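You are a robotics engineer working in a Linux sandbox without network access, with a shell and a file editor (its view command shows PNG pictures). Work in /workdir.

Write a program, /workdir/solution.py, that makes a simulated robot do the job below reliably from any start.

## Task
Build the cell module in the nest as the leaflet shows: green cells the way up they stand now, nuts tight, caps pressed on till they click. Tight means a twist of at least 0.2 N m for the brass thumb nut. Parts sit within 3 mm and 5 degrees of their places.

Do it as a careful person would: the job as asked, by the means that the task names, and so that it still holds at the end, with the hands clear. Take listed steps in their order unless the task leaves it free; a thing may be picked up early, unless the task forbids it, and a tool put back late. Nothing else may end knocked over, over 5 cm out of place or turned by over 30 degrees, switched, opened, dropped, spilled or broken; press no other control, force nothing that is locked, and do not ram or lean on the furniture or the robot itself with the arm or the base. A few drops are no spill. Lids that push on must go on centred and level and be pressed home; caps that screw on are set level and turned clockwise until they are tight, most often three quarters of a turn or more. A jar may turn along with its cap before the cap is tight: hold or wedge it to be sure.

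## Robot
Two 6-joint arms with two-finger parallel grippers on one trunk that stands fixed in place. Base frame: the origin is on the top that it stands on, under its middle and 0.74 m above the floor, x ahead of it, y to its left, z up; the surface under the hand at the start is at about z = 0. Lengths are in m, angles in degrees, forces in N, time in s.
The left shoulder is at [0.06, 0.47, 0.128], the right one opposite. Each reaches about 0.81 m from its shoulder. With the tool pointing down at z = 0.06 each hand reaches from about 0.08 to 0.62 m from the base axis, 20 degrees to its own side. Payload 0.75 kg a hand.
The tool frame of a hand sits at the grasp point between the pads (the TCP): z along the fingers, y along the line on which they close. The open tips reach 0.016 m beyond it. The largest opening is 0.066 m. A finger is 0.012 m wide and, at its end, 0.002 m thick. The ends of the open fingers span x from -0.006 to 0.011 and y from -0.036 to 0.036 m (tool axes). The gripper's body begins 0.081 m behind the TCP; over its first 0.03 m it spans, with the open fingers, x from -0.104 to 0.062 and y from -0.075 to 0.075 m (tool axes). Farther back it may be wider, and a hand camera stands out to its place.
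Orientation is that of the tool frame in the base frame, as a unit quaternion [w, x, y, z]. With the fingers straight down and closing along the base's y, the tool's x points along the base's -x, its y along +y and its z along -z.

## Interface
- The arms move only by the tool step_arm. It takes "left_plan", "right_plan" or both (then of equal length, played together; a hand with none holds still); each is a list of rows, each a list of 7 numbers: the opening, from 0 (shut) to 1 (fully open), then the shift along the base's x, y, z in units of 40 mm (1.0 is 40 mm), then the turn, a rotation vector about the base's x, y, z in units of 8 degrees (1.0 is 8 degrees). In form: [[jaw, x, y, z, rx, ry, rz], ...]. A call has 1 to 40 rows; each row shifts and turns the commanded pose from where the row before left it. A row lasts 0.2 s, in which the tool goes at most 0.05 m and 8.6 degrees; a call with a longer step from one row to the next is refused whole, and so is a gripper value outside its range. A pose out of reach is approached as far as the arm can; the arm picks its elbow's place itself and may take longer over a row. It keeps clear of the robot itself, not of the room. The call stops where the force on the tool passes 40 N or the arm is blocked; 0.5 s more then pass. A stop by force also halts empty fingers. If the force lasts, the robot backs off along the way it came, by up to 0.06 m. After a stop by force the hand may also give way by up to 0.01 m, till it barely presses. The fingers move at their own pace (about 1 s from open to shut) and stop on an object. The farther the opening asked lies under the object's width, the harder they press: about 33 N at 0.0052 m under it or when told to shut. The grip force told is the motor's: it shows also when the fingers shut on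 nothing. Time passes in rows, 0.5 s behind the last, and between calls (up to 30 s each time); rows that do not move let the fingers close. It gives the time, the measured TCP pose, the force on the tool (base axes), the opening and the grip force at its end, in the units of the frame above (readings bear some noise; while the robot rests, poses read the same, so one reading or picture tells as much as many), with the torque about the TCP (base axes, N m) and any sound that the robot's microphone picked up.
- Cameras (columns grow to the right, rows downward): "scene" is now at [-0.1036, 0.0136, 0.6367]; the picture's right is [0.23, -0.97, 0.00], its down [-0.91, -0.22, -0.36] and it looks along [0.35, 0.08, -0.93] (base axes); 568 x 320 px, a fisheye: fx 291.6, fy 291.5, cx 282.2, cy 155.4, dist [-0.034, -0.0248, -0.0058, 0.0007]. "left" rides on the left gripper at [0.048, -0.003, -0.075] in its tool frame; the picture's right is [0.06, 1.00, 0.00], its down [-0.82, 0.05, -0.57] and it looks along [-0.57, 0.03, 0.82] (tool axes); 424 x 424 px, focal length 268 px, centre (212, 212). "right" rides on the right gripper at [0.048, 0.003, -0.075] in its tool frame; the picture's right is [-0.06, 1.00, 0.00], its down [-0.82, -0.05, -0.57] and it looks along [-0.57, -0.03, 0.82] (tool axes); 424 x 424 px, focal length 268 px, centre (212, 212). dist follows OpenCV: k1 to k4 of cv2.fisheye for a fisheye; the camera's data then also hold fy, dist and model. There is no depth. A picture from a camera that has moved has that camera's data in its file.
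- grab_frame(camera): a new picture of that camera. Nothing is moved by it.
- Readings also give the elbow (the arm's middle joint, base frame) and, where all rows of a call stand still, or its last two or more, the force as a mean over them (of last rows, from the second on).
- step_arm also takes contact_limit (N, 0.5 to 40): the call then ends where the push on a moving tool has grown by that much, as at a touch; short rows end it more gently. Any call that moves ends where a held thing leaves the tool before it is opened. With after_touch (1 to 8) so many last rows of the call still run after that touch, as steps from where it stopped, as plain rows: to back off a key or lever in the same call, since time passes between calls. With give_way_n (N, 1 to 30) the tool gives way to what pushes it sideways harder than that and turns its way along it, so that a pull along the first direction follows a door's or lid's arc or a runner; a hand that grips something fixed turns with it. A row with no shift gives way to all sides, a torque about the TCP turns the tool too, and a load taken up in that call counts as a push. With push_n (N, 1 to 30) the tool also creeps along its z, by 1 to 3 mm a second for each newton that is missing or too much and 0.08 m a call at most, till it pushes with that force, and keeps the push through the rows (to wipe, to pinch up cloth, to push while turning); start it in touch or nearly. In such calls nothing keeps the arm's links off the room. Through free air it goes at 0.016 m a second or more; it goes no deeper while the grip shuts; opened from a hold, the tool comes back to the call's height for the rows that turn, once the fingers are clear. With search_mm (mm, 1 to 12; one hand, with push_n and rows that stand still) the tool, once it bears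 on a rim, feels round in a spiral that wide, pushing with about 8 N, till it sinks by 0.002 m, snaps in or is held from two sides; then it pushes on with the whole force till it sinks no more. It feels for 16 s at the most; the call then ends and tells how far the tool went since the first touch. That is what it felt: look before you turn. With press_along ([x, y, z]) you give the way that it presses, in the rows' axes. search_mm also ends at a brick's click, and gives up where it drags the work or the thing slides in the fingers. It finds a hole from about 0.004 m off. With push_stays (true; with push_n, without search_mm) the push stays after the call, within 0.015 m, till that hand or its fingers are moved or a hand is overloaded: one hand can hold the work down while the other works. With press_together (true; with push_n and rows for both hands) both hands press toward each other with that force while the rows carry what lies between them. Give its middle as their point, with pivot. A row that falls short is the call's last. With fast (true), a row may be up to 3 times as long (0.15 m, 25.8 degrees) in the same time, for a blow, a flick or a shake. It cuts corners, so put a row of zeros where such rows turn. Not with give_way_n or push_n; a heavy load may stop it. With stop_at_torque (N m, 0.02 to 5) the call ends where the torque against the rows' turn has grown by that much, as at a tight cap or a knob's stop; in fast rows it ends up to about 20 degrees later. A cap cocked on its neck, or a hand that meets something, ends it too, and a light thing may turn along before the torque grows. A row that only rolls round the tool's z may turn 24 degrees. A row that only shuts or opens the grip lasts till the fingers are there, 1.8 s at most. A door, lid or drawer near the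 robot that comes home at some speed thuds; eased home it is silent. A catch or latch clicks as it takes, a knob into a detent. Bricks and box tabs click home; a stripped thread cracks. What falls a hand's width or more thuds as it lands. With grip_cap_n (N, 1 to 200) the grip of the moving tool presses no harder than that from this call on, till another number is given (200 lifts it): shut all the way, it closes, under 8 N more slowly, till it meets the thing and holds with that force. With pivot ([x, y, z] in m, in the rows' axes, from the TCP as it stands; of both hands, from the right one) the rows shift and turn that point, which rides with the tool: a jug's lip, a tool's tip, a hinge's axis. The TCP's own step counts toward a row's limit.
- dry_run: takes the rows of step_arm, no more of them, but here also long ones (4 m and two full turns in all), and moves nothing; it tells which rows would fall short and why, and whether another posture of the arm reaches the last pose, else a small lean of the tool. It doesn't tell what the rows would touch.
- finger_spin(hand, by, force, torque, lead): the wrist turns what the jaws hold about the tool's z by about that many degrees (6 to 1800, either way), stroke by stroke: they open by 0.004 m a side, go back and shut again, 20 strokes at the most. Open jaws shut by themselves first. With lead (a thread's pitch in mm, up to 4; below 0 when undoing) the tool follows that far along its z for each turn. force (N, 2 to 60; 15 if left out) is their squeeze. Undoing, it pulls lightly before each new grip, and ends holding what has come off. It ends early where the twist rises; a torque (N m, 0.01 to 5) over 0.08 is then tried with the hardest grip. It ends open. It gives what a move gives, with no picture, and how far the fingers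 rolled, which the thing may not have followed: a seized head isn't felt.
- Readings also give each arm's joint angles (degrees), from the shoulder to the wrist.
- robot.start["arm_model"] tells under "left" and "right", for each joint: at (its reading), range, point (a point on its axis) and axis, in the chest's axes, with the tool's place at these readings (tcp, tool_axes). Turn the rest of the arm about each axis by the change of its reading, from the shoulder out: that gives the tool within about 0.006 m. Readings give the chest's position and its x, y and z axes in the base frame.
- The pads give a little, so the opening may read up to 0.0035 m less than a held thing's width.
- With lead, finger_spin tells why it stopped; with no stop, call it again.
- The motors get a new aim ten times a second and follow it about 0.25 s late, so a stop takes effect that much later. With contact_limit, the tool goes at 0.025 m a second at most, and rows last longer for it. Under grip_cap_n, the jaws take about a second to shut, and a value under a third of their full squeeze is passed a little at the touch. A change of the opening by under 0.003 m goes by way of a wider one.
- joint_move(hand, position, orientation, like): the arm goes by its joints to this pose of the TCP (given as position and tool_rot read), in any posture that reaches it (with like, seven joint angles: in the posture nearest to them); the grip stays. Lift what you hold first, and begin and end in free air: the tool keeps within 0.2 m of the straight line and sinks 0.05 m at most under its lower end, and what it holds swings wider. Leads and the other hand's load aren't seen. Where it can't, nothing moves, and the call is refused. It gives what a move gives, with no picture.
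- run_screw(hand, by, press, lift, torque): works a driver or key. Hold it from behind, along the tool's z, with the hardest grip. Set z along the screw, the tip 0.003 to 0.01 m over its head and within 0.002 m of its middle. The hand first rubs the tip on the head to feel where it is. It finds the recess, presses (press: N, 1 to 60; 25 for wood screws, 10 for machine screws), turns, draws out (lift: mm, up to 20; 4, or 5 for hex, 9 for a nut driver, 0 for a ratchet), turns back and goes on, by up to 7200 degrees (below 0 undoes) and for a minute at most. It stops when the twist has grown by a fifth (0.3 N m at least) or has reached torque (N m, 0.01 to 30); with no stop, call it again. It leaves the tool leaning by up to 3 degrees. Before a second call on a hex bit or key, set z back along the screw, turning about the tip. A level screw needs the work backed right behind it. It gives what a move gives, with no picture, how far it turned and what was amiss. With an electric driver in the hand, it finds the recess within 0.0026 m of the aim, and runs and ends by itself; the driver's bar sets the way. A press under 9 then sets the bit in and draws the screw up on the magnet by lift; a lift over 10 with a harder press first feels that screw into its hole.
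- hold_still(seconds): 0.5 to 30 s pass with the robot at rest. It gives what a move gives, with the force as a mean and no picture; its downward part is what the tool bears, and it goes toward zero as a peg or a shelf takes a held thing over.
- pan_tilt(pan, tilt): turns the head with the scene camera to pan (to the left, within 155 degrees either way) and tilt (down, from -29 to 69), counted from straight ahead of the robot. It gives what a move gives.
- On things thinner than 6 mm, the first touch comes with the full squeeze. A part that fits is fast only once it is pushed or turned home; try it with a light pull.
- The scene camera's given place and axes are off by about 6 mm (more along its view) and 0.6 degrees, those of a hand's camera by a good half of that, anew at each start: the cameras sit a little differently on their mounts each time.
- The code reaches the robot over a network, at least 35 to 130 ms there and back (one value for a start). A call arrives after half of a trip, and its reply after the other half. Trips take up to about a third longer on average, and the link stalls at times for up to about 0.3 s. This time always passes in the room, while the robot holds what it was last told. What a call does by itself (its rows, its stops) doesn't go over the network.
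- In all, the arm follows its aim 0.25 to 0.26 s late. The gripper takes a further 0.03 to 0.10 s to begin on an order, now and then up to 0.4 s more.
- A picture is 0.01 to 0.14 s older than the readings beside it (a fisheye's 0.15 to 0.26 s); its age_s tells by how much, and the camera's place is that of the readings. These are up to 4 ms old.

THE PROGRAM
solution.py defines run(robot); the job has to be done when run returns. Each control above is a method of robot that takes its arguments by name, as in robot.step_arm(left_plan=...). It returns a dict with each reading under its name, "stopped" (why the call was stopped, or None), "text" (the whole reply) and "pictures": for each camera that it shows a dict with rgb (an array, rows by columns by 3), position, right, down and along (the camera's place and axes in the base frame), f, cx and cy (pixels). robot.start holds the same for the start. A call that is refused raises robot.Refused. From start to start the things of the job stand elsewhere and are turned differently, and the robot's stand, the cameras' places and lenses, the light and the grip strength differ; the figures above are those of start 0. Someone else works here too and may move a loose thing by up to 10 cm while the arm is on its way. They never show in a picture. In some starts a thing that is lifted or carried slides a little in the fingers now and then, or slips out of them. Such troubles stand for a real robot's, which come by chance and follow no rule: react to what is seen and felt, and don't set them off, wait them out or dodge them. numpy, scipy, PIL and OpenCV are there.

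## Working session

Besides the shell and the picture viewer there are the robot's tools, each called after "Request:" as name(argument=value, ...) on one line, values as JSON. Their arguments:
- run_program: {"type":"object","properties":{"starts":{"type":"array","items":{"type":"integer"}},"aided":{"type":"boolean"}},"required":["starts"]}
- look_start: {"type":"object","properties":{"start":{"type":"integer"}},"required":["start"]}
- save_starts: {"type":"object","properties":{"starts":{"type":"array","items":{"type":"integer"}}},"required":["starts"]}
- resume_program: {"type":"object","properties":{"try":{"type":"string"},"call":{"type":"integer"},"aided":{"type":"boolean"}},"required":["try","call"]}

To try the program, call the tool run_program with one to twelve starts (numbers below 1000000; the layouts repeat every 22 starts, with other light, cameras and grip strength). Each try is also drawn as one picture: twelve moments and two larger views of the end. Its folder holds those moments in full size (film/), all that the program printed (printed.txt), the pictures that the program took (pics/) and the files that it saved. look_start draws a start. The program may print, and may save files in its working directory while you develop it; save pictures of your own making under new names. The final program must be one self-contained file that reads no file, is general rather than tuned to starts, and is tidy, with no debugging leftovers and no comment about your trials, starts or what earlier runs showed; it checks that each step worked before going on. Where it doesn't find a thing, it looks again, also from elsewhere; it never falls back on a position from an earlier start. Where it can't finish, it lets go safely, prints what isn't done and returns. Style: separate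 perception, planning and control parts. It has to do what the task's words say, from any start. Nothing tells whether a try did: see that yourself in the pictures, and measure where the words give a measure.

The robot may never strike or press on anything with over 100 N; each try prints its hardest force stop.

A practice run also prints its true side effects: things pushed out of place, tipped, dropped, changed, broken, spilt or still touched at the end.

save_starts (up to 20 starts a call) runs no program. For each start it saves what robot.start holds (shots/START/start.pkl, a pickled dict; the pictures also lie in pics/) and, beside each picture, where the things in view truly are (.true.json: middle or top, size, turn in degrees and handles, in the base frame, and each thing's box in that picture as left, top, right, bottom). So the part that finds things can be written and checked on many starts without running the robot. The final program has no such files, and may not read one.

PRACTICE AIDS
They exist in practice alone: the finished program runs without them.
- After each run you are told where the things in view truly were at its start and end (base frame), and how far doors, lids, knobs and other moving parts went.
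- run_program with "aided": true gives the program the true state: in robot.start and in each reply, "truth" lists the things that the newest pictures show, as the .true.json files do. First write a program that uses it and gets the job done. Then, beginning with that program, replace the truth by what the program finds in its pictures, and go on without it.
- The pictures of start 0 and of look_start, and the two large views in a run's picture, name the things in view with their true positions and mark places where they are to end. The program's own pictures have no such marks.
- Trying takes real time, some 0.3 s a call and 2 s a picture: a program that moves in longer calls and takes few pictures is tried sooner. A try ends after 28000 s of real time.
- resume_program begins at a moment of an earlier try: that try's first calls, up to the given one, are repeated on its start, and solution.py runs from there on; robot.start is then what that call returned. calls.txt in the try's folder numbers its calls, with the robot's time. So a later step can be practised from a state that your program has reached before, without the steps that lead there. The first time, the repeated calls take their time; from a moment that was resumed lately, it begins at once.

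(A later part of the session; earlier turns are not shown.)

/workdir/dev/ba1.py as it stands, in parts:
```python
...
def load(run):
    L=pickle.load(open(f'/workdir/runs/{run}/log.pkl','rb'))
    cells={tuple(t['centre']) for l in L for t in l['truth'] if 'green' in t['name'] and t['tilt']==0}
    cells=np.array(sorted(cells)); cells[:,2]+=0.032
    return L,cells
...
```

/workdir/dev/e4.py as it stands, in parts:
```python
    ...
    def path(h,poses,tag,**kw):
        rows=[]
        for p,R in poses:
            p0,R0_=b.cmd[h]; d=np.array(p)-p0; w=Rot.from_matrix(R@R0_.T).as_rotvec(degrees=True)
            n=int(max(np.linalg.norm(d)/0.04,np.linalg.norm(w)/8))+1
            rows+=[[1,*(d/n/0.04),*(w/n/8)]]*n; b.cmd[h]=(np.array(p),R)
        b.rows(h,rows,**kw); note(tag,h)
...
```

Request:
run_program(starts=[94,95,96,97,98,99,100,101,102,103,104,105], aided=false)

```text
start 94: the program ran to its end; ended at 1287 s after 796 calls; force stops 0; side effects: none; picture: runs/043_start94/film.png
truly, at the start (base frame, m): black cell carrier middle [0.216, -0.25, 0.042], turned 24.0 degrees; green battery cell middle [0.364, 0.425, 0.033], turned 90.0 degrees; green battery cell middle [0.222, 0.184, 0.033], turned 57.0 degrees; green battery cell middle [0.15, 0.247, 0.033], turned -33.0 degrees; green battery cell middle [0.157, -0.064, 0.033], turned -71.0 degrees; green battery cell middle [0.295, 0.139, 0.033], turned 151.0 degrees; green battery cell middle [0.481, 0.148, 0.033], turned -77.0 degrees; green battery cell middle [0.21, 0.038, 0.033], turned 53.0 degrees; green battery cell middle [0.239, 0.374, 0.033], turned 19.0 degrees; green battery cell middle [0.265, 0.426, 0.033], turned -141.0 degrees; green battery cell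 middle [0.223, 0.322, 0.033], turned -60.0 degrees; green battery cell middle [0.425, 0.158, 0.033], turned -172.0 degrees; green battery cell middle [0.477, -0.08, 0.033], turned 136.0 degrees; black top plate middle [0.414, -0.302, 0.009], turned -115.0 degrees; aluminium busbar middle [0.388, -0.199, 0.016], turned -34.0 degrees; copper busbar middle [0.481, 0.299, 0.011], turned 45.0 degrees
truly, at the end (base frame, m): black cell carrier middle [0.275, 0.0, 0.054], turned 90.0 degrees; green battery cell middle [0.263, -0.006, 0.049], turned -50.0 degrees; green battery cell middle [0.262, -0.028, 0.049], turned 70.0 degrees; green battery cell middle [0.287, -0.016, 0.049], turned 129.0 degrees; green battery cell middle [0.287, -0.06, 0.049], turned -122.0 degrees; green battery cell middle [0.262, -0.049, 0.049], turned 140.0 degrees; green battery cell middle [0.287, 0.006, 0.049], turned -27.0 degrees; green battery cell middle [0.263, 0.061, 0.049], turned 60.0 degrees; green battery cell middle [0.263, 0.017, 0.049], turned -73.0 degrees; green battery cell middle [0.288, -0.038, 0.049], turned 167.0 degrees; black top plate middle [0.275, 0.0, 0.08], turned -90.0 degrees; aluminium busbar middle [0.275, -0.048, 0.092], turned -91.0 degrees; copper busbar middle [0.276, 0.049, 0.092], turned 90.0 degrees; brass thumb nut middle [0.276, 0.084, 0.092], turned -56.0 degrees; red terminal cap middle [0.275, -0.035, 0.099], turned -165.0 degrees; brass thumb nut middle [0.274, -0.084, 0.092], turned 9.0 degrees
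The module is built.

start 95: the program ran to its end; ended at 1139 s after 706 calls; force stops 0; side effects: none; picture: runs/043_start95/film.png
truly, at the start (base frame, m): black cell carrier middle [0.137, -0.181, 0.042], turned 103.0 degrees; green battery cell middle [0.498, 0.07, 0.033], turned -91.0 degrees; green battery cell middle [0.483, 0.176, 0.033], turned -89.0 degrees; green battery cell middle [0.207, -0.038, 0.033], turned 150.0 degrees; green battery cell middle [0.394, 0.12, 0.015], turned 7.0 degrees; green battery cell middle [0.172, 0.408, 0.033], turned 30.0 degrees; green battery cell middle [0.327, 0.411, 0.033], turned 108.0 degrees; green battery cell middle [0.277, 0.384, 0.033], turned 141.0 degrees; green battery cell middle [0.304, 0.14, 0.033], turned 42.0 degrees; green battery cell middle [0.538, 0.236, 0.033], turned 127.0 degrees; green battery cell middle [0.224, 0.274, 0.033], turned -151.0 degrees; green battery cell middle [0.451, 0.313, 0.033], turned -36.0 degrees; green battery cell middle [0.132, 0.195, 0.033], turned -127.0 degrees; black top plate middle [0.343, -0.284, 0.009], turned -111.0 degrees; aluminium busbar middle [0.324, -0.223, 0.019], turned 165.0 degrees; copper busbar middle [0.454, 0.035, 0.015], turned -87.0 degrees
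truly, at the end (base frame, m): black cell carrier middle [0.275, 0.0, 0.054], turned 90.0 degrees; green battery cell middle [0.263, -0.006, 0.049], turned -102.0 degrees; green battery cell middle [0.287, 0.028, 0.049], turned -121.0 degrees; green battery cell middle [0.288, -0.017, 0.049], turned 155.0 degrees; green battery cell middle [0.263, 0.06, 0.049], turned -12.0 degrees; green battery cell middle [0.262, 0.038, 0.049], turned 8.0 degrees; green battery cell middle [0.288, 0.006, 0.049], turned -164.0 degrees; green battery cell middle [0.262, 0.017, 0.049], turned -86.0 degrees; green battery cell middle [0.287, 0.05, 0.049], turned -111.0 degrees; black top plate middle [0.275, 0.0, 0.08], turned -90.0 degrees; aluminium busbar middle [0.275, -0.049, 0.092], turned -90.0 degrees; copper busbar middle [0.274, 0.049, 0.092], turned 90.0 degrees; brass thumb nut middle [0.275, -0.084, 0.092], turned -64.0 degrees; red terminal cap middle [0.275, -0.036, 0.099], turned 65.0 degrees; brass thumb nut middle [0.275, 0.084, 0.092], turned 90.0 degrees; black terminal cap middle [0.274, 0.036, 0.099], turned 55.0 degrees
The module is built.

start 96: the program ran to its end; ended at 1143 s after 692 calls; force stops 0; side effects: none; picture: runs/043_start96/film.png
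truly, at the start (base frame, m): black cell carrier middle [0.155, -0.309, 0.042], turned 160.0 degrees; green battery cell middle [0.453, 0.195, 0.033], turned -46.0 degrees; green battery cell middle [0.187, 0.146, 0.033], turned -180.0 degrees; green battery cell middle [0.499, 0.288, 0.033], turned -142.0 degrees; green battery cell middle [0.269, 0.146, 0.033], turned -158.0 degrees; green battery cell middle [0.118, 0.238, 0.033], turned -127.0 degrees; green battery cell middle [0.19, 0.233, 0.033], turned -43.0 degrees; green battery cell middle [0.182, -0.012, 0.033], turned 14.0 degrees; green battery cell middle [0.211, 0.387, 0.033], turned 166.0 degrees; green battery cell middle [0.199, 0.278, 0.033], turned 32.0 degrees; green battery cell middle [0.454, 0.155, 0.033], turned -99.0 degrees; green battery cell middle [0.333, 0.407, 0.033], turned -3.0 degrees; green battery cell middle [0.188, 0.336, 0.033], turned -31.0 degrees; black top plate middle [0.388, -0.364, 0.009], turned -92.0 degrees; aluminium busbar middle [0.283, -0.179, 0.011], turned 115.0 degrees; copper busbar middle [0.41, 0.001, 0.023], turned -174.0 degrees
truly, at the end (base frame, m): black cell carrier middle [0.275, 0.0, 0.054], turned 90.0 degrees; green battery cell middle [0.262, 0.017, 0.049], turned -72.0 degrees; green battery cell middle [0.262, -0.05, 0.049], turned 161.0 degrees; black top plate middle [0.275, 0.0, 0.08], turned -90.0 degrees; aluminium busbar middle [0.275, -0.049, 0.092], turned -89.0 degrees; copper busbar middle [0.276, 0.049, 0.092], turned 90.0 degrees; brass thumb nut middle [0.275, -0.084, 0.092], turned -50.0 degrees; red terminal cap middle [0.275, -0.036, 0.099], turned 114.0 degrees; brass thumb nut middle [0.275, 0.084, 0.092], turned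 -111.0 degrees; black terminal cap middle [0.276, 0.036, 0.099], turned -42.0 degrees; supply tray middle [0.335, 0.255, 0.011], turned -90.0 degrees; clipboard middle [0.585, 0.49, 0.009], turned -87.0 degrees
The module is built.

start 97: the program ran to its end; ended at 1566 s after 925 calls; force stops 0; side effects: none; picture: runs/043_start97/film.png
truly, at the start (base frame, m): black cell carrier middle [0.218, -0.28, 0.042], turned -81.0 degrees; green battery cell middle [0.132, 0.276, 0.033], turned -153.0 degrees; green battery cell middle [0.283, 0.134, 0.033], turned -161.0 degrees; green battery cell middle [0.157, 0.136, 0.033], turned -174.0 degrees; green battery cell middle [0.492, 0.055, 0.033], turned 145.0 degrees; green battery cell middle [0.231, 0.256, 0.033], turned 108.0 degrees; green battery cell middle [0.565, 0.281, 0.033], turned -159.0 degrees; green battery cell middle [0.496, 0.263, 0.033], turned -110.0 degrees; green battery cell middle [0.173, 0.35, 0.033], turned -72.0 degrees; green battery cell middle [0.217, 0.298, 0.033], turned -7.0 degrees; green battery cell middle [0.549, 0.151, 0.033], turned 52.0 degrees; green battery cell middle [0.213, -0.026, 0.033], turned 29.0 degrees; green battery cell middle [0.209, -0.092, 0.033], turned 51.0 degrees; black top plate middle [0.446, -0.345, 0.009], turned 120.0 degrees; aluminium busbar middle [0.432, -0.178, 0.011], turned 9.0 degrees; copper busbar middle [0.458, 0.122, 0.016], turned 6.0 degrees
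truly, at the end (base frame, m): black cell carrier middle [0.275, 0.0, 0.054], turned -90.0 degrees; green battery cell middle [0.263, -0.005, 0.049], turned -158.0 degrees; green battery cell middle [0.263, -0.049, 0.049], turned 129.0 degrees; green battery cell middle [0.262, 0.039, 0.049], turned 63.0 degrees; green battery cell middle [0.287, -0.061, 0.049], turned 139.0 degrees; green battery cell middle [0.262, 0.017, 0.049], turned -143.0 degrees; green battery cell middle [0.288, 0.006, 0.049], turned -105.0 degrees; green battery cell middle [0.288, 0.028, 0.049], turned -32.0 degrees; green battery cell middle [0.263, -0.027, 0.049], turned 21.0 degrees; green battery cell middle [0.287, -0.039, 0.049], turned 59.0 degrees; green battery cell middle [0.287, -0.017, 0.049], turned 65.0 degrees; black top plate middle [0.275, 0.0, 0.08], turned -90.0 degrees; aluminium busbar middle [0.275, -0.049, 0.092], turned -90.0 degrees; copper busbar middle [0.275, 0.049, 0.092], turned 90.0 degrees; brass thumb nut middle [0.275, -0.084, 0.092], turned 89.0 degrees; red terminal cap middle [0.275, -0.036, 0.099], turned -23.0 degrees
The module is built.

start 98: the program ran to its end; ended at 1163 s after 752 calls; force stops 0; side effects: none; picture: runs/043_start98/film.png
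truly, at the start (base frame, m): black cell carrier middle [0.107, -0.285, 0.042], turned -101.0 degrees; green battery cell middle [0.314, 0.348, 0.009], turned 28.0 degrees; green battery cell middle [0.151, 0.118, 0.033], turned 62.0 degrees; green battery cell middle [0.384, 0.053, 0.033], turned 153.0 degrees; green battery cell middle [0.418, 0.196, 0.033], turned -95.0 degrees; green battery cell middle [0.103, 0.053, 0.033], turned 58.0 degrees; green battery cell middle [0.522, 0.164, 0.033], turned 4.0 degrees; green battery cell middle [0.209, -0.002, 0.033], turned 127.0 degrees; green battery cell middle [0.159, 0.184, 0.033], turned 28.0 degrees; green battery cell middle [0.229, 0.334, 0.033], turned -50.0 degrees; green battery cell middle [0.348, -0.013, 0.033], turned 63.0 degrees; green battery cell middle [0.502, 0.208, 0.033], turned -44.0 degrees; green battery cell middle [0.506, -0.075, 0.033], turned 16.0 degrees; black top plate middle [0.344, -0.339, 0.009], turned -19.0 degrees; aluminium busbar middle [0.291, -0.294, 0.021], turned 131.0 degrees; copper busbar middle [0.403, -0.065, 0.021], turned -26.0 degrees
truly, at the end (base frame, m): black cell carrier middle [0.275, -0.1, 0.054], turned -90.0 degrees; green battery cell middle [0.262, -0.149, 0.049], turned -162.0 degrees; green battery cell middle [0.287, -0.116, 0.049], turned 64.0 degrees; green battery cell middle [0.287, -0.16, 0.049], turned 173.0 degrees; green battery cell middle [0.263, -0.061, 0.049], turned -47.0 degrees; green battery cell middle [0.262, -0.127, 0.049], turned -13.0 degrees; green battery cell middle [0.263, -0.039, 0.049], turned -86.0 degrees; green battery cell middle [0.287, -0.138, 0.049], turned 47.0 degrees; black top plate middle [0.275, -0.1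, 0.08], turned 89.0 degrees; aluminium busbar middle [0.275, -0.149, 0.092], turned -90.0 degrees; copper busbar middle [0.276, -0.051, 0.092], turned 89.0 degrees; brass thumb nut middle [0.275, -0.184, 0.092], turned 110.0 degrees; red terminal cap middle [0.275, -0.136, 0.099], turned 61.0 degrees; brass thumb nut middle [0.276, -0.016, 0.092], turned 154.0 degrees; black terminal cap middle [0.276, -0.064, 0.099], turned -133.0 degrees; supply tray middle [0.335, 0.155, 0.011], turned -90.0 degrees
The module is built.

start 99: the program ran to its end; ended at 1065 s after 679 calls; force stops 0; side effects: none; picture: runs/043_start99/film.png
truly, at the start (base frame, m): black cell carrier middle [0.245, -0.31, 0.042], turned -90.0 degrees; green battery cell middle [0.12, 0.157, 0.033], turned 19.0 degrees; green battery cell middle [0.139, -0.035, 0.033], turned -111.0 degrees; green battery cell middle [0.332, 0.392, 0.033], turned -179.0 degrees; green battery cell middle [0.392, 0.113, 0.033], turned 1.0 degrees; green battery cell middle [0.112, 0.207, 0.033], turned 168.0 degrees; green battery cell middle [0.327, 0.334, 0.033], turned 154.0 degrees; green battery cell middle [0.225, 0.404, 0.033], turned 116.0 degrees; green battery cell middle [0.104, 0.288, 0.033], turned -158.0 degrees; green battery cell middle [0.237, 0.089, 0.033], turned -19.0 degrees; green battery cell middle [0.465, 0.12, 0.033], turned -55.0 degrees; green battery cell middle [0.032, 0.087, 0.033], turned 139.0 degrees; green battery cell middle [0.387, 0.184, 0.033], turned 71.0 degrees; black top plate middle [0.39, -0.407, 0.009], turned -57.0 degrees; aluminium busbar middle [0.292, 0.012, 0.011], turned 90.0 degrees; copper busbar middle [0.161, 0.058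, 0.02], turned 27.0 degrees
truly, at the end (base frame, m): black cell carrier middle [0.225, -0.05, 0.054], turned -90.0 degrees; green battery cell middle [0.213, 0.011, 0.049], turned -67.0 degrees; green battery cell middle [0.238, -0.001, 0.049], turned -111.0 degrees; green battery cell middle [0.213, -0.012, 0.049], turned 107.0 degrees; green battery cell middle [0.213, -0.034, 0.049], turned -48.0 degrees; green battery cell middle [0.212, -0.056, 0.049], turned 97.0 degrees; green battery cell middle [0.238, -0.023, 0.049], turned 135.0 degrees; black top plate middle [0.225, -0.05, 0.08], turned 90.0 degrees; aluminium busbar middle [0.224, -0.099, 0.092], turned -90.0 degrees; copper busbar middle [0.225, -0.001, 0.092], turned 90.0 degrees; brass thumb nut middle [0.225, -0.134, 0.092], turned 147.0 degrees; red terminal cap middle [0.224, -0.086, 0.099], turned -38.0 degrees; brass thumb nut middle [0.226, 0.034, 0.092], turned 67.0 degrees; black terminal cap middle [0.225, -0.014, 0.099], turned -145.0 degrees; supply tray middle [0.285, 0.205, 0.011], turned -90.0 degrees; clipboard middle [0.535, 0.44, 0.009], turned -87.0 degrees
The module is built.

start 100: the program ran to its end; ended at 1077 s after 687 calls; force stops 0; side effects: none; picture: runs/043_start100/film.png
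truly, at the start (base frame, m): black cell carrier middle [0.156, -0.241, 0.042], turned 179.0 degrees; green battery cell middle [0.102, 0.292, 0.033], turned 56.0 degrees; green battery cell middle [0.121, 0.146, 0.033], turned 141.0 degrees; green battery cell middle [0.529, 0.154, 0.033], turned 79.0 degrees; green battery cell middle [0.516, 0.08, 0.033], turned -17.0 degrees; green battery cell middle [0.514, 0.268, 0.033], turned 137.0 degrees; green battery cell middle [0.348, 0.364, 0.033], turned 35.0 degrees; green battery cell middle [0.39, 0.397, 0.033], turned 155.0 degrees; green battery cell middle [0.154, 0.068, 0.033], turned -6.0 degrees; green battery cell middle [0.531, 0.225, 0.033], turned 72.0 degrees; green battery cell middle [0.294, 0.301, 0.038], turned -99.0 degrees; green battery cell middle [0.503, 0.025, 0.033], turned -34.0 degrees; green battery cell middle [0.17, 0.393, 0.033], turned 123.0 degrees; black top plate middle [0.349, -0.266, 0.009], turned -77.0 degrees; aluminium busbar middle [0.428, 0.051, 0.025], turned 113.0 degrees; copper busbar middle [0.328, -0.159, 0.017], turned 176.0 degrees
truly, at the end (base frame, m): black cell carrier middle [0.275, 0.0, 0.054], turned -90.0 degrees; green battery cell middle [0.288, 0.005, 0.049], turned 56.0 degrees; green battery cell middle [0.288, 0.05, 0.049], turned 171.0 degrees; green battery cell middle [0.287, -0.06, 0.049], turned 35.0 degrees; green battery cell middle [0.263, -0.005, 0.049], turned -35.0 degrees; green battery cell middle [0.287, -0.039, 0.049], turned 92.0 degrees; green battery cell middle [0.263, 0.039, 0.049], turned -27.0 degrees; green battery cell middle [0.263, 0.017, 0.049], turned 108.0 degrees; green battery cell middle [0.287, 0.027, 0.049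], turned -6.0 degrees; green battery cell middle [0.288, -0.016, 0.049], turned 24.0 degrees; green battery cell middle [0.263, 0.06, 0.049], turned 142.0 degrees; green battery cell middle [0.263, -0.028, 0.049], turned -48.0 degrees; green battery cell middle [0.263, -0.049, 0.049], turned -58.0 degrees; black top plate middle [0.275, 0.0, 0.08], turned -90.0 degrees; aluminium busbar middle [0.275, -0.049, 0.092], turned -90.0 degrees; copper busbar middle [0.275, 0.048, 0.092], turned 90.0 degrees
The module is built.

start 101: the program ran to its end; ended at 1047 s after 658 calls; force stops 0; side effects: none; picture: runs/043_start101/film.png
truly, at the start (base frame, m): black cell carrier middle [0.172, -0.195, 0.042], turned -89.0 degrees; green battery cell middle [0.459, 0.411, 0.033], turned 164.0 degrees; green battery cell middle [0.488, 0.259, 0.033], turned 57.0 degrees; green battery cell middle [0.283, 0.488, 0.033], turned -171.0 degrees; green battery cell middle [0.099, 0.26, 0.033], turned -138.0 degrees; green battery cell middle [0.214, 0.261, 0.033], turned -20.0 degrees; green battery cell middle [0.137, 0.335, 0.033], turned -7.0 degrees; green battery cell middle [0.205, 0.038, 0.033], turned -51.0 degrees; green battery cell middle [0.207, 0.18, 0.033], turned 46.0 degrees; green battery cell middle [0.328, 0.519, 0.033], turned 15.0 degrees; green battery cell middle [0.423, 0.426, 0.033], turned -91.0 degrees; green battery cell middle [0.419, 0.279, 0.033], turned 80.0 degrees; green battery cell middle [0.225, 0.444, 0.033], turned -177.0 degrees; black top plate middle [0.454, -0.264, 0.009], turned 60.0 degrees; aluminium busbar middle [0.271, 0.068, 0.023], turned -80.0 degrees; copper busbar middle [0.465, 0.167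, 0.014], turned -108.0 degrees
truly, at the end (base frame, m): black cell carrier middle [0.275, 0.1, 0.054], turned 90.0 degrees; green battery cell middle [0.287, 0.084, 0.049], turned 110.0 degrees; green battery cell middle [0.263, 0.117, 0.049], turned 22.0 degrees; green battery cell middle [0.287, 0.127, 0.049], turned 127.0 degrees; green battery cell middle [0.262, 0.138, 0.049], turned -124.0 degrees; green battery cell middle [0.287, 0.039, 0.049], turned -36.0 degrees; green battery cell middle [0.262, 0.072, 0.049], turned -7.0 degrees; green battery cell middle [0.262, 0.051, 0.049], turned 58.0 degrees; green battery cell middle [0.287, 0.15, 0.049], turned -61.0 degrees; green battery cell middle [0.262, 0.094, 0.049], turned 50.0 degrees; green battery cell middle [0.287, 0.062, 0.049], turned 113.0 degrees; black top plate middle [0.275, 0.1, 0.08], turned 90.0 degrees; aluminium busbar middle [0.274, 0.051, 0.092], turned -90.0 degrees; copper busbar middle [0.275, 0.148, 0.092], turned 90.0 degrees; brass thumb nut middle [0.275, 0.016, 0.092], turned -76.0 degrees; red terminal cap middle [0.274, 0.064, 0.099], turned 69.0 degrees
The module is built.

start 102: the program ran to its end; ended at 1033 s after 666 calls; force stops 0; side effects: none; picture: runs/043_start102/film.png
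truly, at the start (base frame, m): black cell carrier middle [0.218, -0.272, 0.042], turned 0.0 degrees; green battery cell middle [0.528, 0.127, 0.033], turned -135.0 degrees; green battery cell middle [0.498, 0.21, 0.033], turned 102.0 degrees; green battery cell middle [0.106, 0.248, 0.033], turned -152.0 degrees; green battery cell middle [0.198, 0.24, 0.033], turned -129.0 degrees; green battery cell middle [0.092, 0.293, 0.033], turned -140.0 degrees; green battery cell middle [0.454, 0.216, 0.033], turned 18.0 degrees; green battery cell middle [0.166, 0.047, 0.033], turned 101.0 degrees; green battery cell middle [0.45, 0.284, 0.033], turned -80.0 degrees; green battery cell middle [0.214, 0.299, 0.033], turned -108.0 degrees; green battery cell middle [0.2, 0.128, 0.033], turned 45.0 degrees; green battery cell middle [0.389, 0.357, 0.033], turned 21.0 degrees; green battery cell middle [0.484, -0.015, 0.033], turned 7.0 degrees; black top plate middle [0.367, -0.263, 0.009], turned -86.0 degrees; aluminium busbar middle [0.441, -0.204, 0.011], turned 93.0 degrees; copper busbar middle [0.425, 0.074, 0.02], turned -17.0 degrees
truly, at the end (base frame, m): black cell carrier middle [0.275, 0.0, 0.054], turned 90.0 degrees; green battery cell middle [0.263, 0.016, 0.049], turned 4.0 degrees; black top plate middle [0.275, 0.0, 0.08], turned -90.0 degrees; aluminium busbar middle [0.274, -0.049, 0.092], turned -90.0 degrees; copper busbar middle [0.275, 0.048, 0.092], turned 90.0 degrees; brass thumb nut middle [0.274, -0.084, 0.092], turned -138.0 degrees; red terminal cap middle [0.274, -0.036, 0.099], turned 176.0 degrees; brass thumb nut middle [0.275, 0.084, 0.092], turned -74.0 degrees; black terminal cap middle [0.275, 0.035, 0.099], turned -65.0 degrees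; supply tray middle [0.335, 0.255, 0.011], turned -90.0 degrees; clipboard middle [0.585, 0.49, 0.009], turned -87.0 degrees
The module is built.

start 103: the program ran to its end; ended at 1156 s after 733 calls; force stops 0; side effects: none; picture: runs/043_start103/film.png
truly, at the start (base frame, m): black cell carrier middle [0.095, -0.232, 0.042], turned -121.0 degrees; green battery cell middle [0.179, 0.023, 0.033], turned -18.0 degrees; green battery cell middle [0.503, -0.072, 0.033], turned -164.0 degrees; green battery cell middle [0.227, 0.035, 0.033], turned -101.0 degrees; green battery cell middle [0.131, 0.122, 0.033], turned 135.0 degrees; green battery cell middle [0.209, -0.053, 0.033], turned -118.0 degrees; green battery cell middle [0.232, 0.336, 0.033], turned 5.0 degrees; green battery cell middle [0.478, 0.15, 0.033], turned -50.0 degrees; green battery cell middle [0.211, 0.187, 0.033], turned 102.0 degrees; green battery cell middle [0.482, 0.23, 0.033], turned -83.0 degrees; green battery cell middle [0.464, 0.086, 0.033], turned 75.0 degrees; green battery cell middle [0.11, 0.023, 0.033], turned 51.0 degrees; green battery cell middle [0.176, 0.065, 0.033], turned -177.0 degrees; black top plate middle [0.299, -0.348, 0.009], turned 7.0 degrees; aluminium busbar middle [0.334, -0.07, 0.024], turned 81.0 degrees; copper busbar middle [0.424, -0.051, 0.021], turned -129.0 degrees
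truly, at the end (base frame, m): black cell carrier middle [0.275, -0.1, 0.054], turned -90.0 degrees; green battery cell middle [0.287, -0.095, 0.049], turned -3.0 degrees; green battery cell middle [0.287, -0.117, 0.049], turned -97.0 degrees; green battery cell middle [0.263, -0.039, 0.049], turned 131.0 degrees; green battery cell middle [0.288, -0.051, 0.049], turned -131.0 degrees; green battery cell middle [0.262, -0.128, 0.049], turned -96.0 degrees; green battery cell middle [0.262, -0.083, 0.049], turned -99.0 degrees; green battery cell middle [0.262, -0.106, 0.049], turned 72.0 degrees; green battery cell middle [0.262, -0.15, 0.049], turned -127.0 degrees; green battery cell middle [0.263, -0.061, 0.049], turned 41.0 degrees; green battery cell middle [0.287, -0.073, 0.049], turned 32.0 degrees; green battery cell middle [0.287, -0.139, 0.049], turned -177.0 degrees; black top plate middle [0.274, -0.101, 0.08], turned 90.0 degrees; aluminium busbar middle [0.275, -0.149, 0.092], turned -90.0 degrees; copper busbar middle [0.275, -0.052, 0.092], turned 90.0 degrees; brass thumb nut middle [0.275, -0.184, 0.092], turned -12.0 degrees
The module is built.

start 104: the program ran to its end; ended at 1054 s after 662 calls; force stops 0; side effects: none; picture: runs/043_start104/film.png
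truly, at the start (base frame, m): black cell carrier middle [0.306, -0.18, 0.042], turned -85.0 degrees; green battery cell middle [0.451, 0.295, 0.033], turned 55.0 degrees; green battery cell middle [0.214, 0.256, 0.033], turned 8.0 degrees; green battery cell middle [0.127, 0.341, 0.033], turned -84.0 degrees; green battery cell middle [0.205, 0.126, 0.033], turned -140.0 degrees; green battery cell middle [0.139, 0.208, 0.033], turned -26.0 degrees; green battery cell middle [0.489, 0.367, 0.033], turned 56.0 degrees; green battery cell middle [0.224, 0.533, 0.033], turned -72.0 degrees; green battery cell middle [0.251, 0.471, 0.033], turned -13.0 degrees; green battery cell middle [0.491, 0.105, 0.033], turned -65.0 degrees; green battery cell middle [0.502, 0.222, 0.033], turned -50.0 degrees; green battery cell middle [0.31, 0.243, 0.033], turned -157.0 degrees; green battery cell middle [0.194, 0.369, 0.033], turned -86.0 degrees; black top plate middle [0.39, -0.16, 0.009], turned -90.0 degrees; aluminium busbar middle [0.283, 0.06, 0.023], turned -82.0 degrees; copper busbar middle [0.467, -0.001, 0.014], turned 108.0 degrees
truly, at the end (base frame, m): black cell carrier middle [0.274, 0.1, 0.054], turned 90.0 degrees; green battery cell middle [0.262, 0.116, 0.049], turned -8.0 degrees; green battery cell middle [0.287, 0.04, 0.049], turned -118.0 degrees; green battery cell middle [0.287, 0.084, 0.049], turned -140.0 degrees; green battery cell middle [0.287, 0.106, 0.049], turned -15.0 degrees; green battery cell middle [0.286, 0.063, 0.049], turned 9.0 degrees; green battery cell middle [0.287, 0.15, 0.049], turned -145.0 degrees; green battery cell middle [0.287, 0.128, 0.049], turned -68.0 degrees; green battery cell middle [0.262, 0.051, 0.049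], turned -65.0 degrees; green battery cell middle [0.262, 0.073, 0.049], turned -78.0 degrees; green battery cell middle [0.263, 0.095, 0.049], turned -171.0 degrees; black top plate middle [0.275, 0.1, 0.08], turned -90.0 degrees; aluminium busbar middle [0.274, 0.052, 0.092], turned -90.0 degrees; copper busbar middle [0.275, 0.149, 0.092], turned 89.0 degrees; brass thumb nut middle [0.275, 0.184, 0.092], turned 59.0 degrees; red terminal cap middle [0.274, 0.065, 0.099], turned 132.0 degrees
The module is built.

start 105: the program ran to its end; ended at 1181 s after 731 calls; force stops 0; side effects: none; picture: runs/043_start105/film.png
truly, at the start (base frame, m): black cell carrier middle [0.078, -0.149, 0.042], turned -141.0 degrees; green battery cell middle [0.438, 0.403, 0.033], turned 74.0 degrees; green battery cell middle [0.279, 0.512, 0.033], turned -32.0 degrees; green battery cell middle [0.105, 0.253, 0.009], turned 3.0 degrees; green battery cell middle [0.458, 0.357, 0.033], turned -94.0 degrees; green battery cell middle [0.15, 0.328, 0.033], turned -116.0 degrees; green battery cell middle [0.422, 0.301, 0.033], turned 135.0 degrees; green battery cell middle [0.396, 0.405, 0.033], turned -48.0 degrees; green battery cell middle [0.163, 0.167, 0.033], turned 9.0 degrees; green battery cell middle [0.181, 0.489, 0.033], turned 131.0 degrees; green battery cell middle [0.45, 0.154, 0.033], turned -77.0 degrees; green battery cell middle [0.091, 0.321, 0.033], turned -113.0 degrees; green battery cell middle [0.152, 0.282, 0.033], turned 148.0 degrees; black top plate middle [0.246, -0.296, 0.009], turned 109.0 degrees; aluminium busbar middle [0.299, 0.107, 0.008], turned 90.0 degrees; copper busbar middle [0.381, 0.131, 0.025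], turned -90.0 degrees
truly, at the end (base frame, m): black cell carrier middle [0.225, 0.1, 0.054], turned 90.0 degrees; green battery cell middle [0.213, 0.139, 0.049], turned 30.0 degrees; green battery cell middle [0.213, 0.117, 0.049], turned -121.0 degrees; green battery cell middle [0.212, 0.051, 0.049], turned -69.0 degrees; green battery cell middle [0.213, 0.095, 0.049], turned -138.0 degrees; green battery cell middle [0.237, 0.084, 0.049], turned -118.0 degrees; green battery cell middle [0.237, 0.039, 0.049], turned 81.0 degrees; green battery cell middle [0.213, 0.161, 0.049], turned 165.0 degrees; green battery cell middle [0.238, 0.15, 0.049], turned 22.0 degrees; green battery cell middle [0.238, 0.106, 0.049], turned 91.0 degrees; green battery cell middle [0.213, 0.073, 0.049], turned -78.0 degrees; green battery cell middle [0.237, 0.128, 0.049], turned -100.0 degrees; green battery cell middle [0.237, 0.062, 0.049], turned 132.0 degrees; black top plate middle [0.224, 0.101, 0.08], turned 90.0 degrees; aluminium busbar middle [0.225, 0.052, 0.092], turned -90.0 degrees; copper busbar middle [0.225, 0.15, 0.092], turned 90.0 degrees
The module is built.
```

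```bash
cd /workdir; ls runs/043_start100 | head; ls runs/043_start100/film | head -30; python -c "
import cv2; print(cv2.imread('runs/043_start100/film.png').shape)"; tail -5 runs/043_start100/calls.txt; cat dev/ends.py; ls runs/043_start100/pics | tail -4
```

```text
calls.txt
film
film.png
pics
printed.txt
solution.py
00_0s.png
01_27s.png
02_61s.png
03_122s.png
04_173s.png
05_246s.png
06_381s.png
07_528s.png
08_690s.png
09_811s.png
10_952s.png
11_1077s.png
(1000, 1280, 3)
683 1069.1 s grab_frame
684 1070.5 s step_arm
685 1072.0 s step_arm
686 1072.1 s grab_frame
687 1076.7 s step_arm
import sys,glob,os,cv2,numpy as np
ims=[]
for d in sorted(glob.glob('/workdir/runs/%s_start*'%sys.argv[1])):
    fs=sorted(glob.glob(d+'/pics/*.png'),key=lambda f:int(os.path.basename(f).split('_')[0]))
    im=np.ascontiguousarray(cv2.imread(fs[-1])[::-1,::-1]); im=cv2.resize(im,(530,530),interpolation=cv2.INTER_CUBIC)
    cv2.putText(im,os.path.basename(d),(4,16),0,.55,(0,255,255),1); ims.append(im)
while len(ims)%3: ims.append(0*ims[0])
cv2.imwrite('/workdir/tmp/m.png',np.vstack([np.hstack(ims[k:k+3]) for k in range(0,len(ims),3)]))
739_right.json
739_right.png
742_right.json
742_right.png
```

View /workdir/runs/043_start100/film.png

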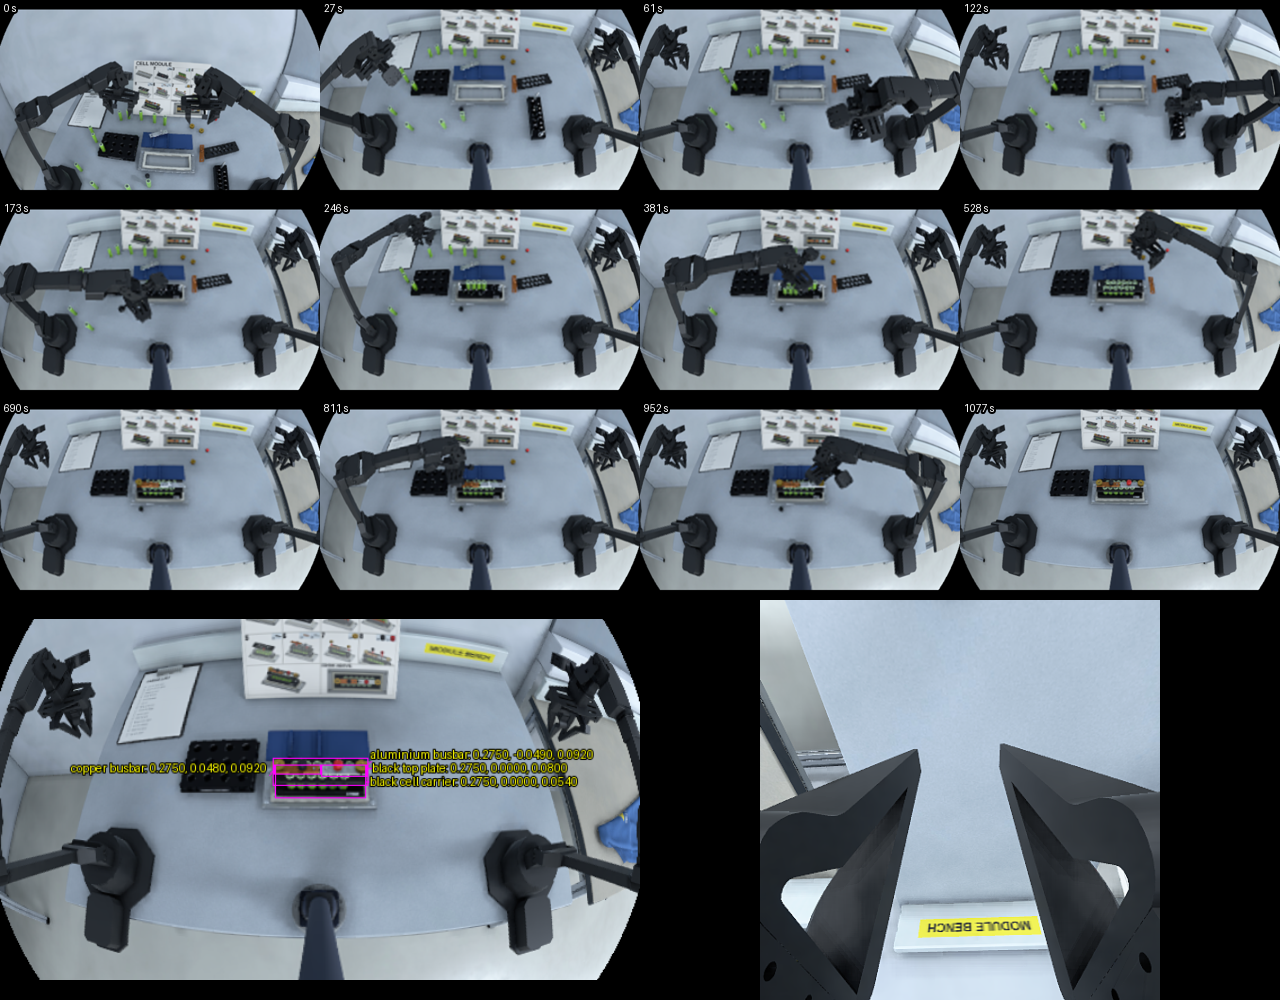

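```bash
cd /workdir; python dev/ends.py 043; for d in runs/043_start*; do echo $d $(cut -d' ' -f4- $d/calls.txt | sed 's/[0-9.]\+//g' | sort | uniq -c | tr '\n' ';' | tr -s ' ' | cut -c1-300); done
```

```text
runs/043_start100 166 grab_frame; 1 hold_still; 46 joint_move; 1 pan_tilt; 473 step_arm;
runs/043_start101 170 grab_frame; 1 hold_still; 44 joint_move; 1 pan_tilt; 442 step_arm;
runs/043_start102 161 grab_frame; 1 hold_still; 46 joint_move; 1 pan_tilt; 457 step_arm;
runs/043_start103 181 grab_frame; 1 hold_still; 48 joint_move; 1 pan_tilt; 502 step_arm;
runs/043_start104 160 grab_frame; 1 hold_still; 46 joint_move; 1 pan_tilt; 454 step_arm;
runs/043_start105 178 grab_frame; 1 hold_still; 52 joint_move; 1 pan_tilt; 499 step_arm;
runs/043_start94 193 grab_frame; 1 hold_still; 49 joint_move; 1 pan_tilt; 552 step_arm;
runs/043_start95 172 grab_frame; 1 hold_still; 48 joint_move; 1 pan_tilt; 484 step_arm;
runs/043_start96 173 grab_frame; 1 hold_still; 47 joint_move; 1 pan_tilt; 470 step_arm;
runs/043_start97 249 grab_frame; 1 hold_still; 54 joint_move; 1 pan_tilt; 620 step_arm;
runs/043_start98 179 grab_frame; 1 hold_still; 50 joint_move; 1 pan_tilt; 521 step_arm;
runs/043_start99 167 grab_frame; 1 hold_still; 47 joint_move; 1 pan_tilt; 463 step_arm;
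```

View /workdir/tmp/m.png

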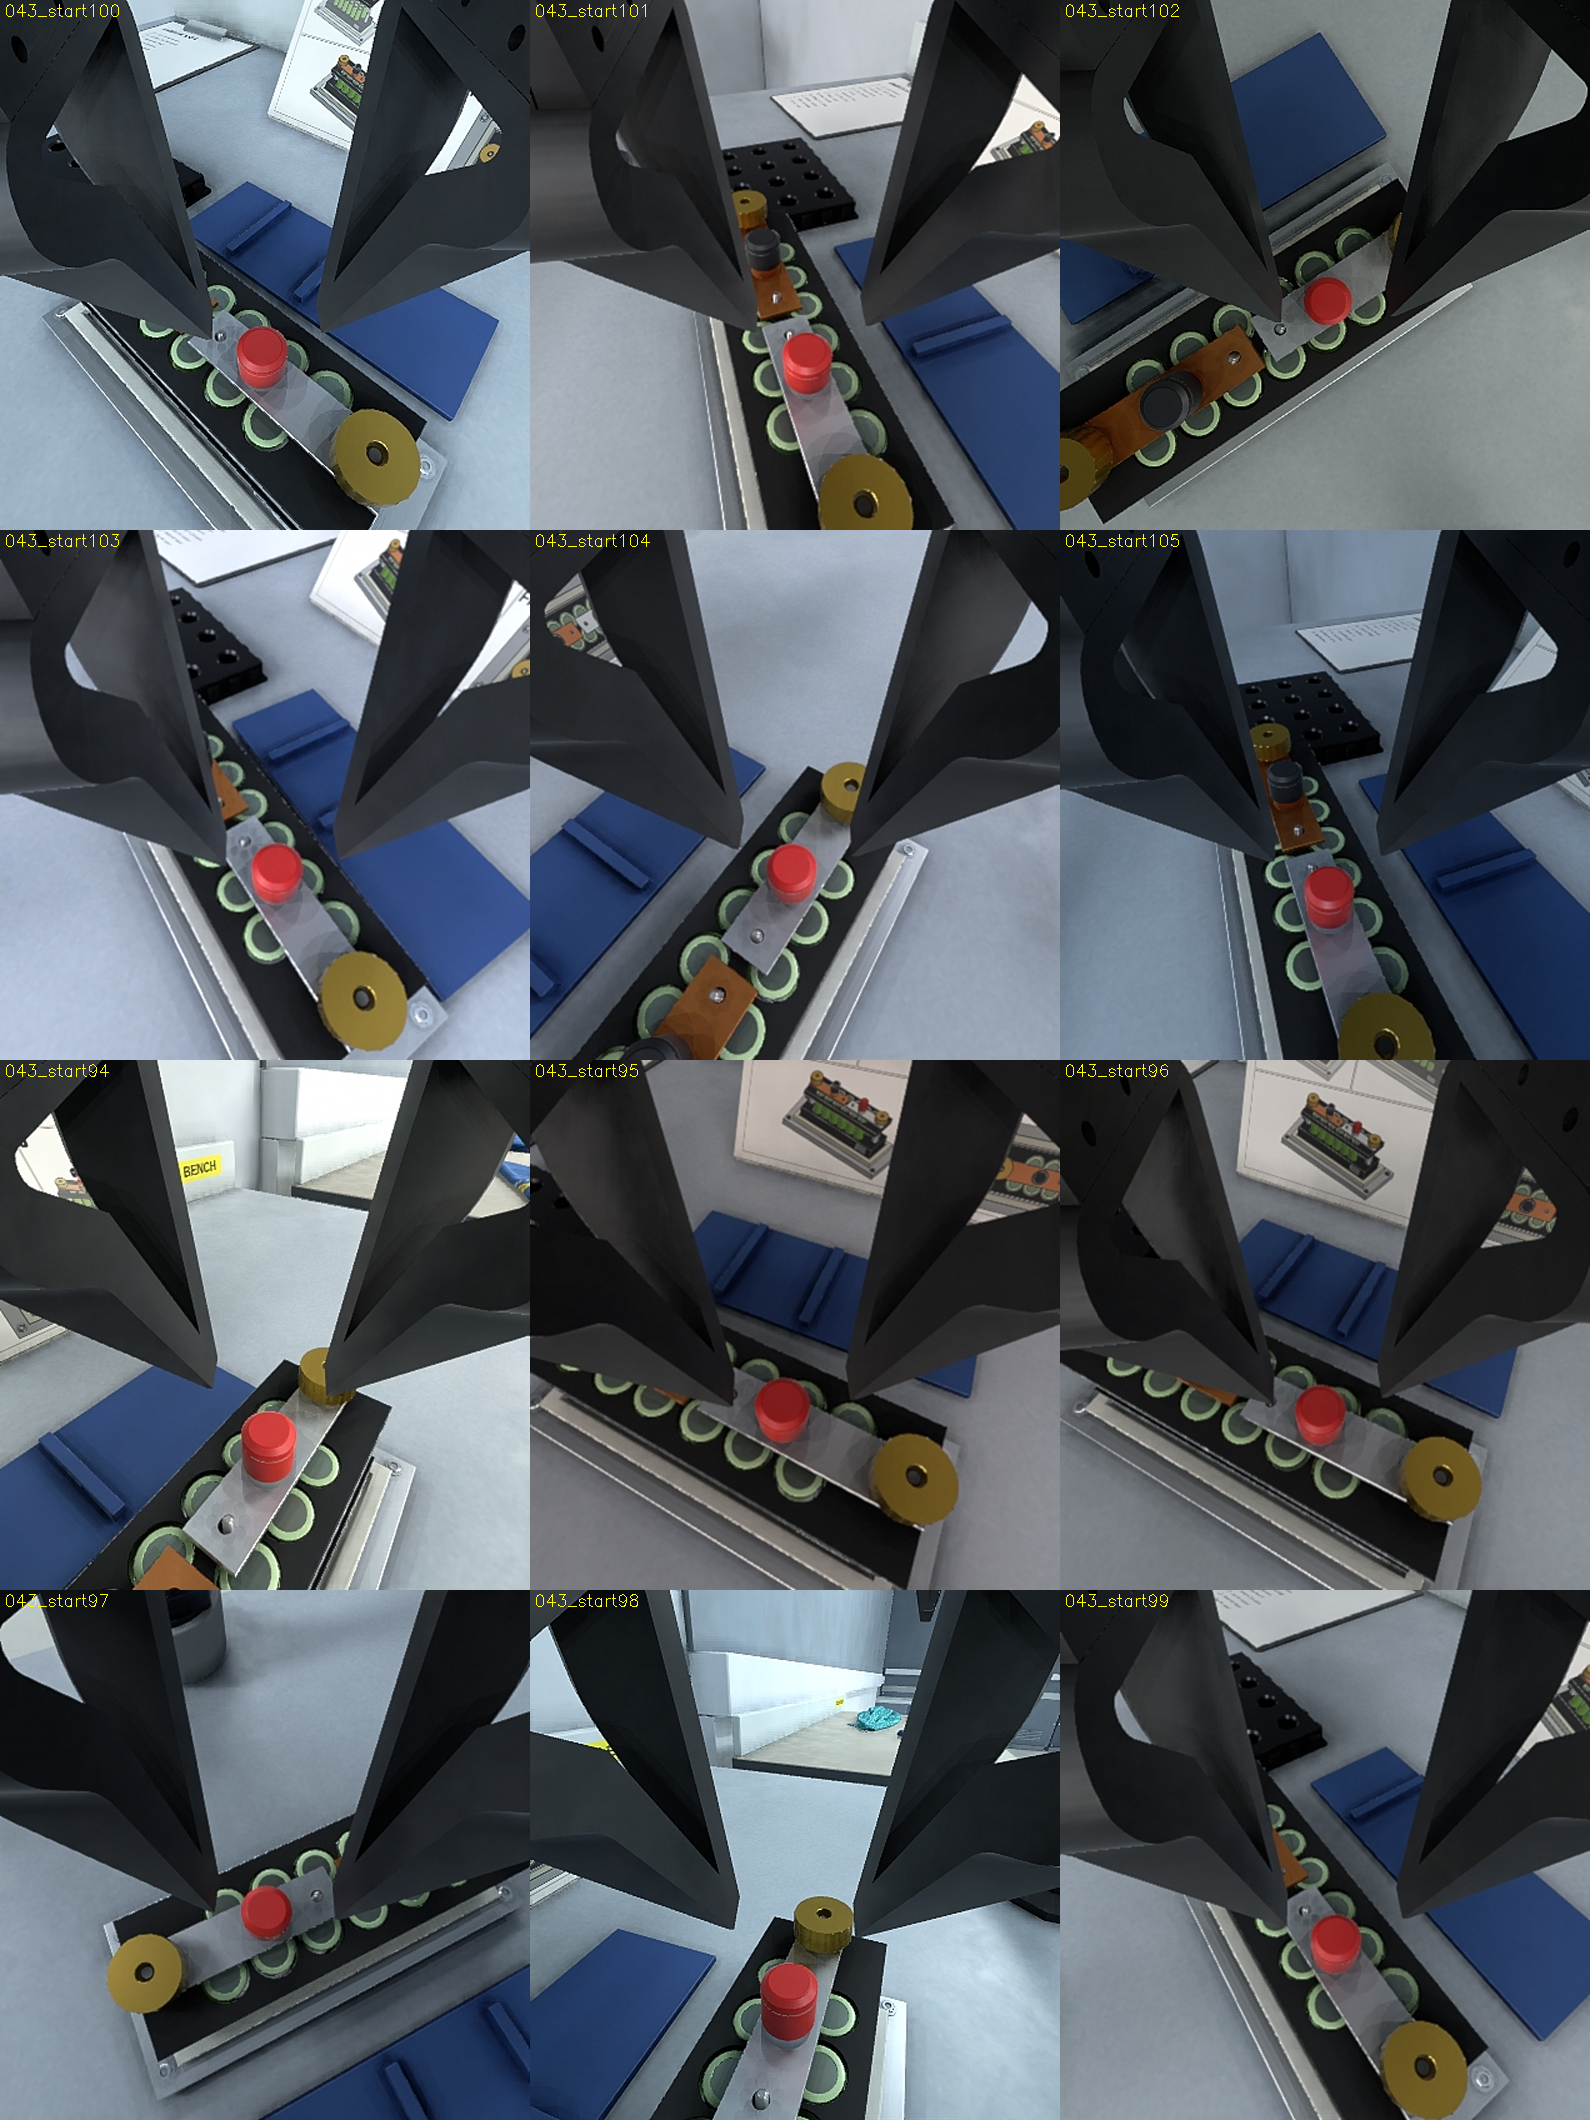

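```bash
cd /workdir; cat runs/043_start100/pics/742_right.json | tr -d ' \n' | cut -c1-600; echo; cat > dev/v1.py <<'E'
import sys,glob,os,json,cv2,numpy as np
C={94:(275,0),95:(275,0),96:(275,0),97:(275,0),98:(275,-100),99:(225,-50),100:(275,0),101:(275,100),102:(275,0),103:(275,-100),104:(275,100),105:(225,100)}
def pics(s):
    d=glob.glob('/workdir/runs/04[3-9]_start%d'%s)[0]; out=[]
    fs=sorted(glob.glob(d+'/pics/*.png'),key=lambda f:int(os.path.basename(f).split('_')[0]))
    fs=[f for f in fs if not os.path.basename(f).startswith('000')]
    calls=[l.split() for l in open(d+'/calls.txt') if 'grab_frame' in l]
    assert len(calls)==len(fs),(len(calls),len(fs))
    for f,c in zip(fs,calls):
        j=json.load(open(f[:-4]+'.json')); out.append((int(c[0]),float(c[1]),f,j))
    return out
def tile(f,label,size=400):
    im=np.ascontiguousarray(cv2.imread(f)[::-1,::-1]); im=cv2.resize(im,(size,size),interpolation=cv2.INTER_AREA if size<424 else cv2.INTER_CUBIC)
    im=np.clip(im*(170/max(90,np.percentile(im,80))),0,255).astype(np.uint8)
    cv2.putText(im,label,(4,16),0,.5,(0,255,255),1); return im
def sheet(ims,n):
    while len(ims)%n: ims.append(0*ims[0])
    cv2.imwrite('/workdir/tmp/m.png',np.vstack([np.hstack(ims[k:k+n]) for k in range(0,len(ims),n)]))
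E
cd dev; python -c "
from v1 import *
p=pics(100); print(len(p),p[-1])"
```

```text
{"position":[0.2396,-0.0753,0.2205],"right":[-0.6254,0.7798,0.0286],"down":[0.6428,0.4939,0.5856],"along":[0.4426,0.3846,-0.8101],"f":267.6,"cx":212.0,"cy":212.0,"age_s":0.043}

166 (686, 1072.1, '/workdir/runs/043_start100/pics/742_right.png', {'position': [0.2396, -0.0753, 0.2205], 'right': [-0.6254, 0.7798, 0.0286], 'down': [0.6428, 0.4939, 0.5856], 'along': [0.4426, 0.3846, -0.8101], 'f': 267.6, 'cx': 212.0, 'cy': 212.0, 'age_s': 0.043})
```

```bash
cd /workdir/dev; cat > v2.py <<'E'
from v1 import *
def tcp(j):
    p,r,d,a=(np.array(j[k]) for k in ('position','right','down','along'))
    x=-.82*d-.57*a; z=-.57*d+.82*a
    return 1000*p-48*x+(75+10)*z
if __name__=='__main__':
  ims=[]
  for s,c in C.items():
    P=pics(s); T=np.array([tcp(p[3]) for p in P])
    near=(np.hypot(T[:,0]-c[0],T[:,1]-c[1]-36)<28)&(T[:,2]<185)
    k=np.flatnonzero(near)[-1]; ims.append(tile(P[k][2],'%d call %d'%(s,P[k][0])))
  sheet(ims,4)
E
python v2.py
```

```text
(no output)
```

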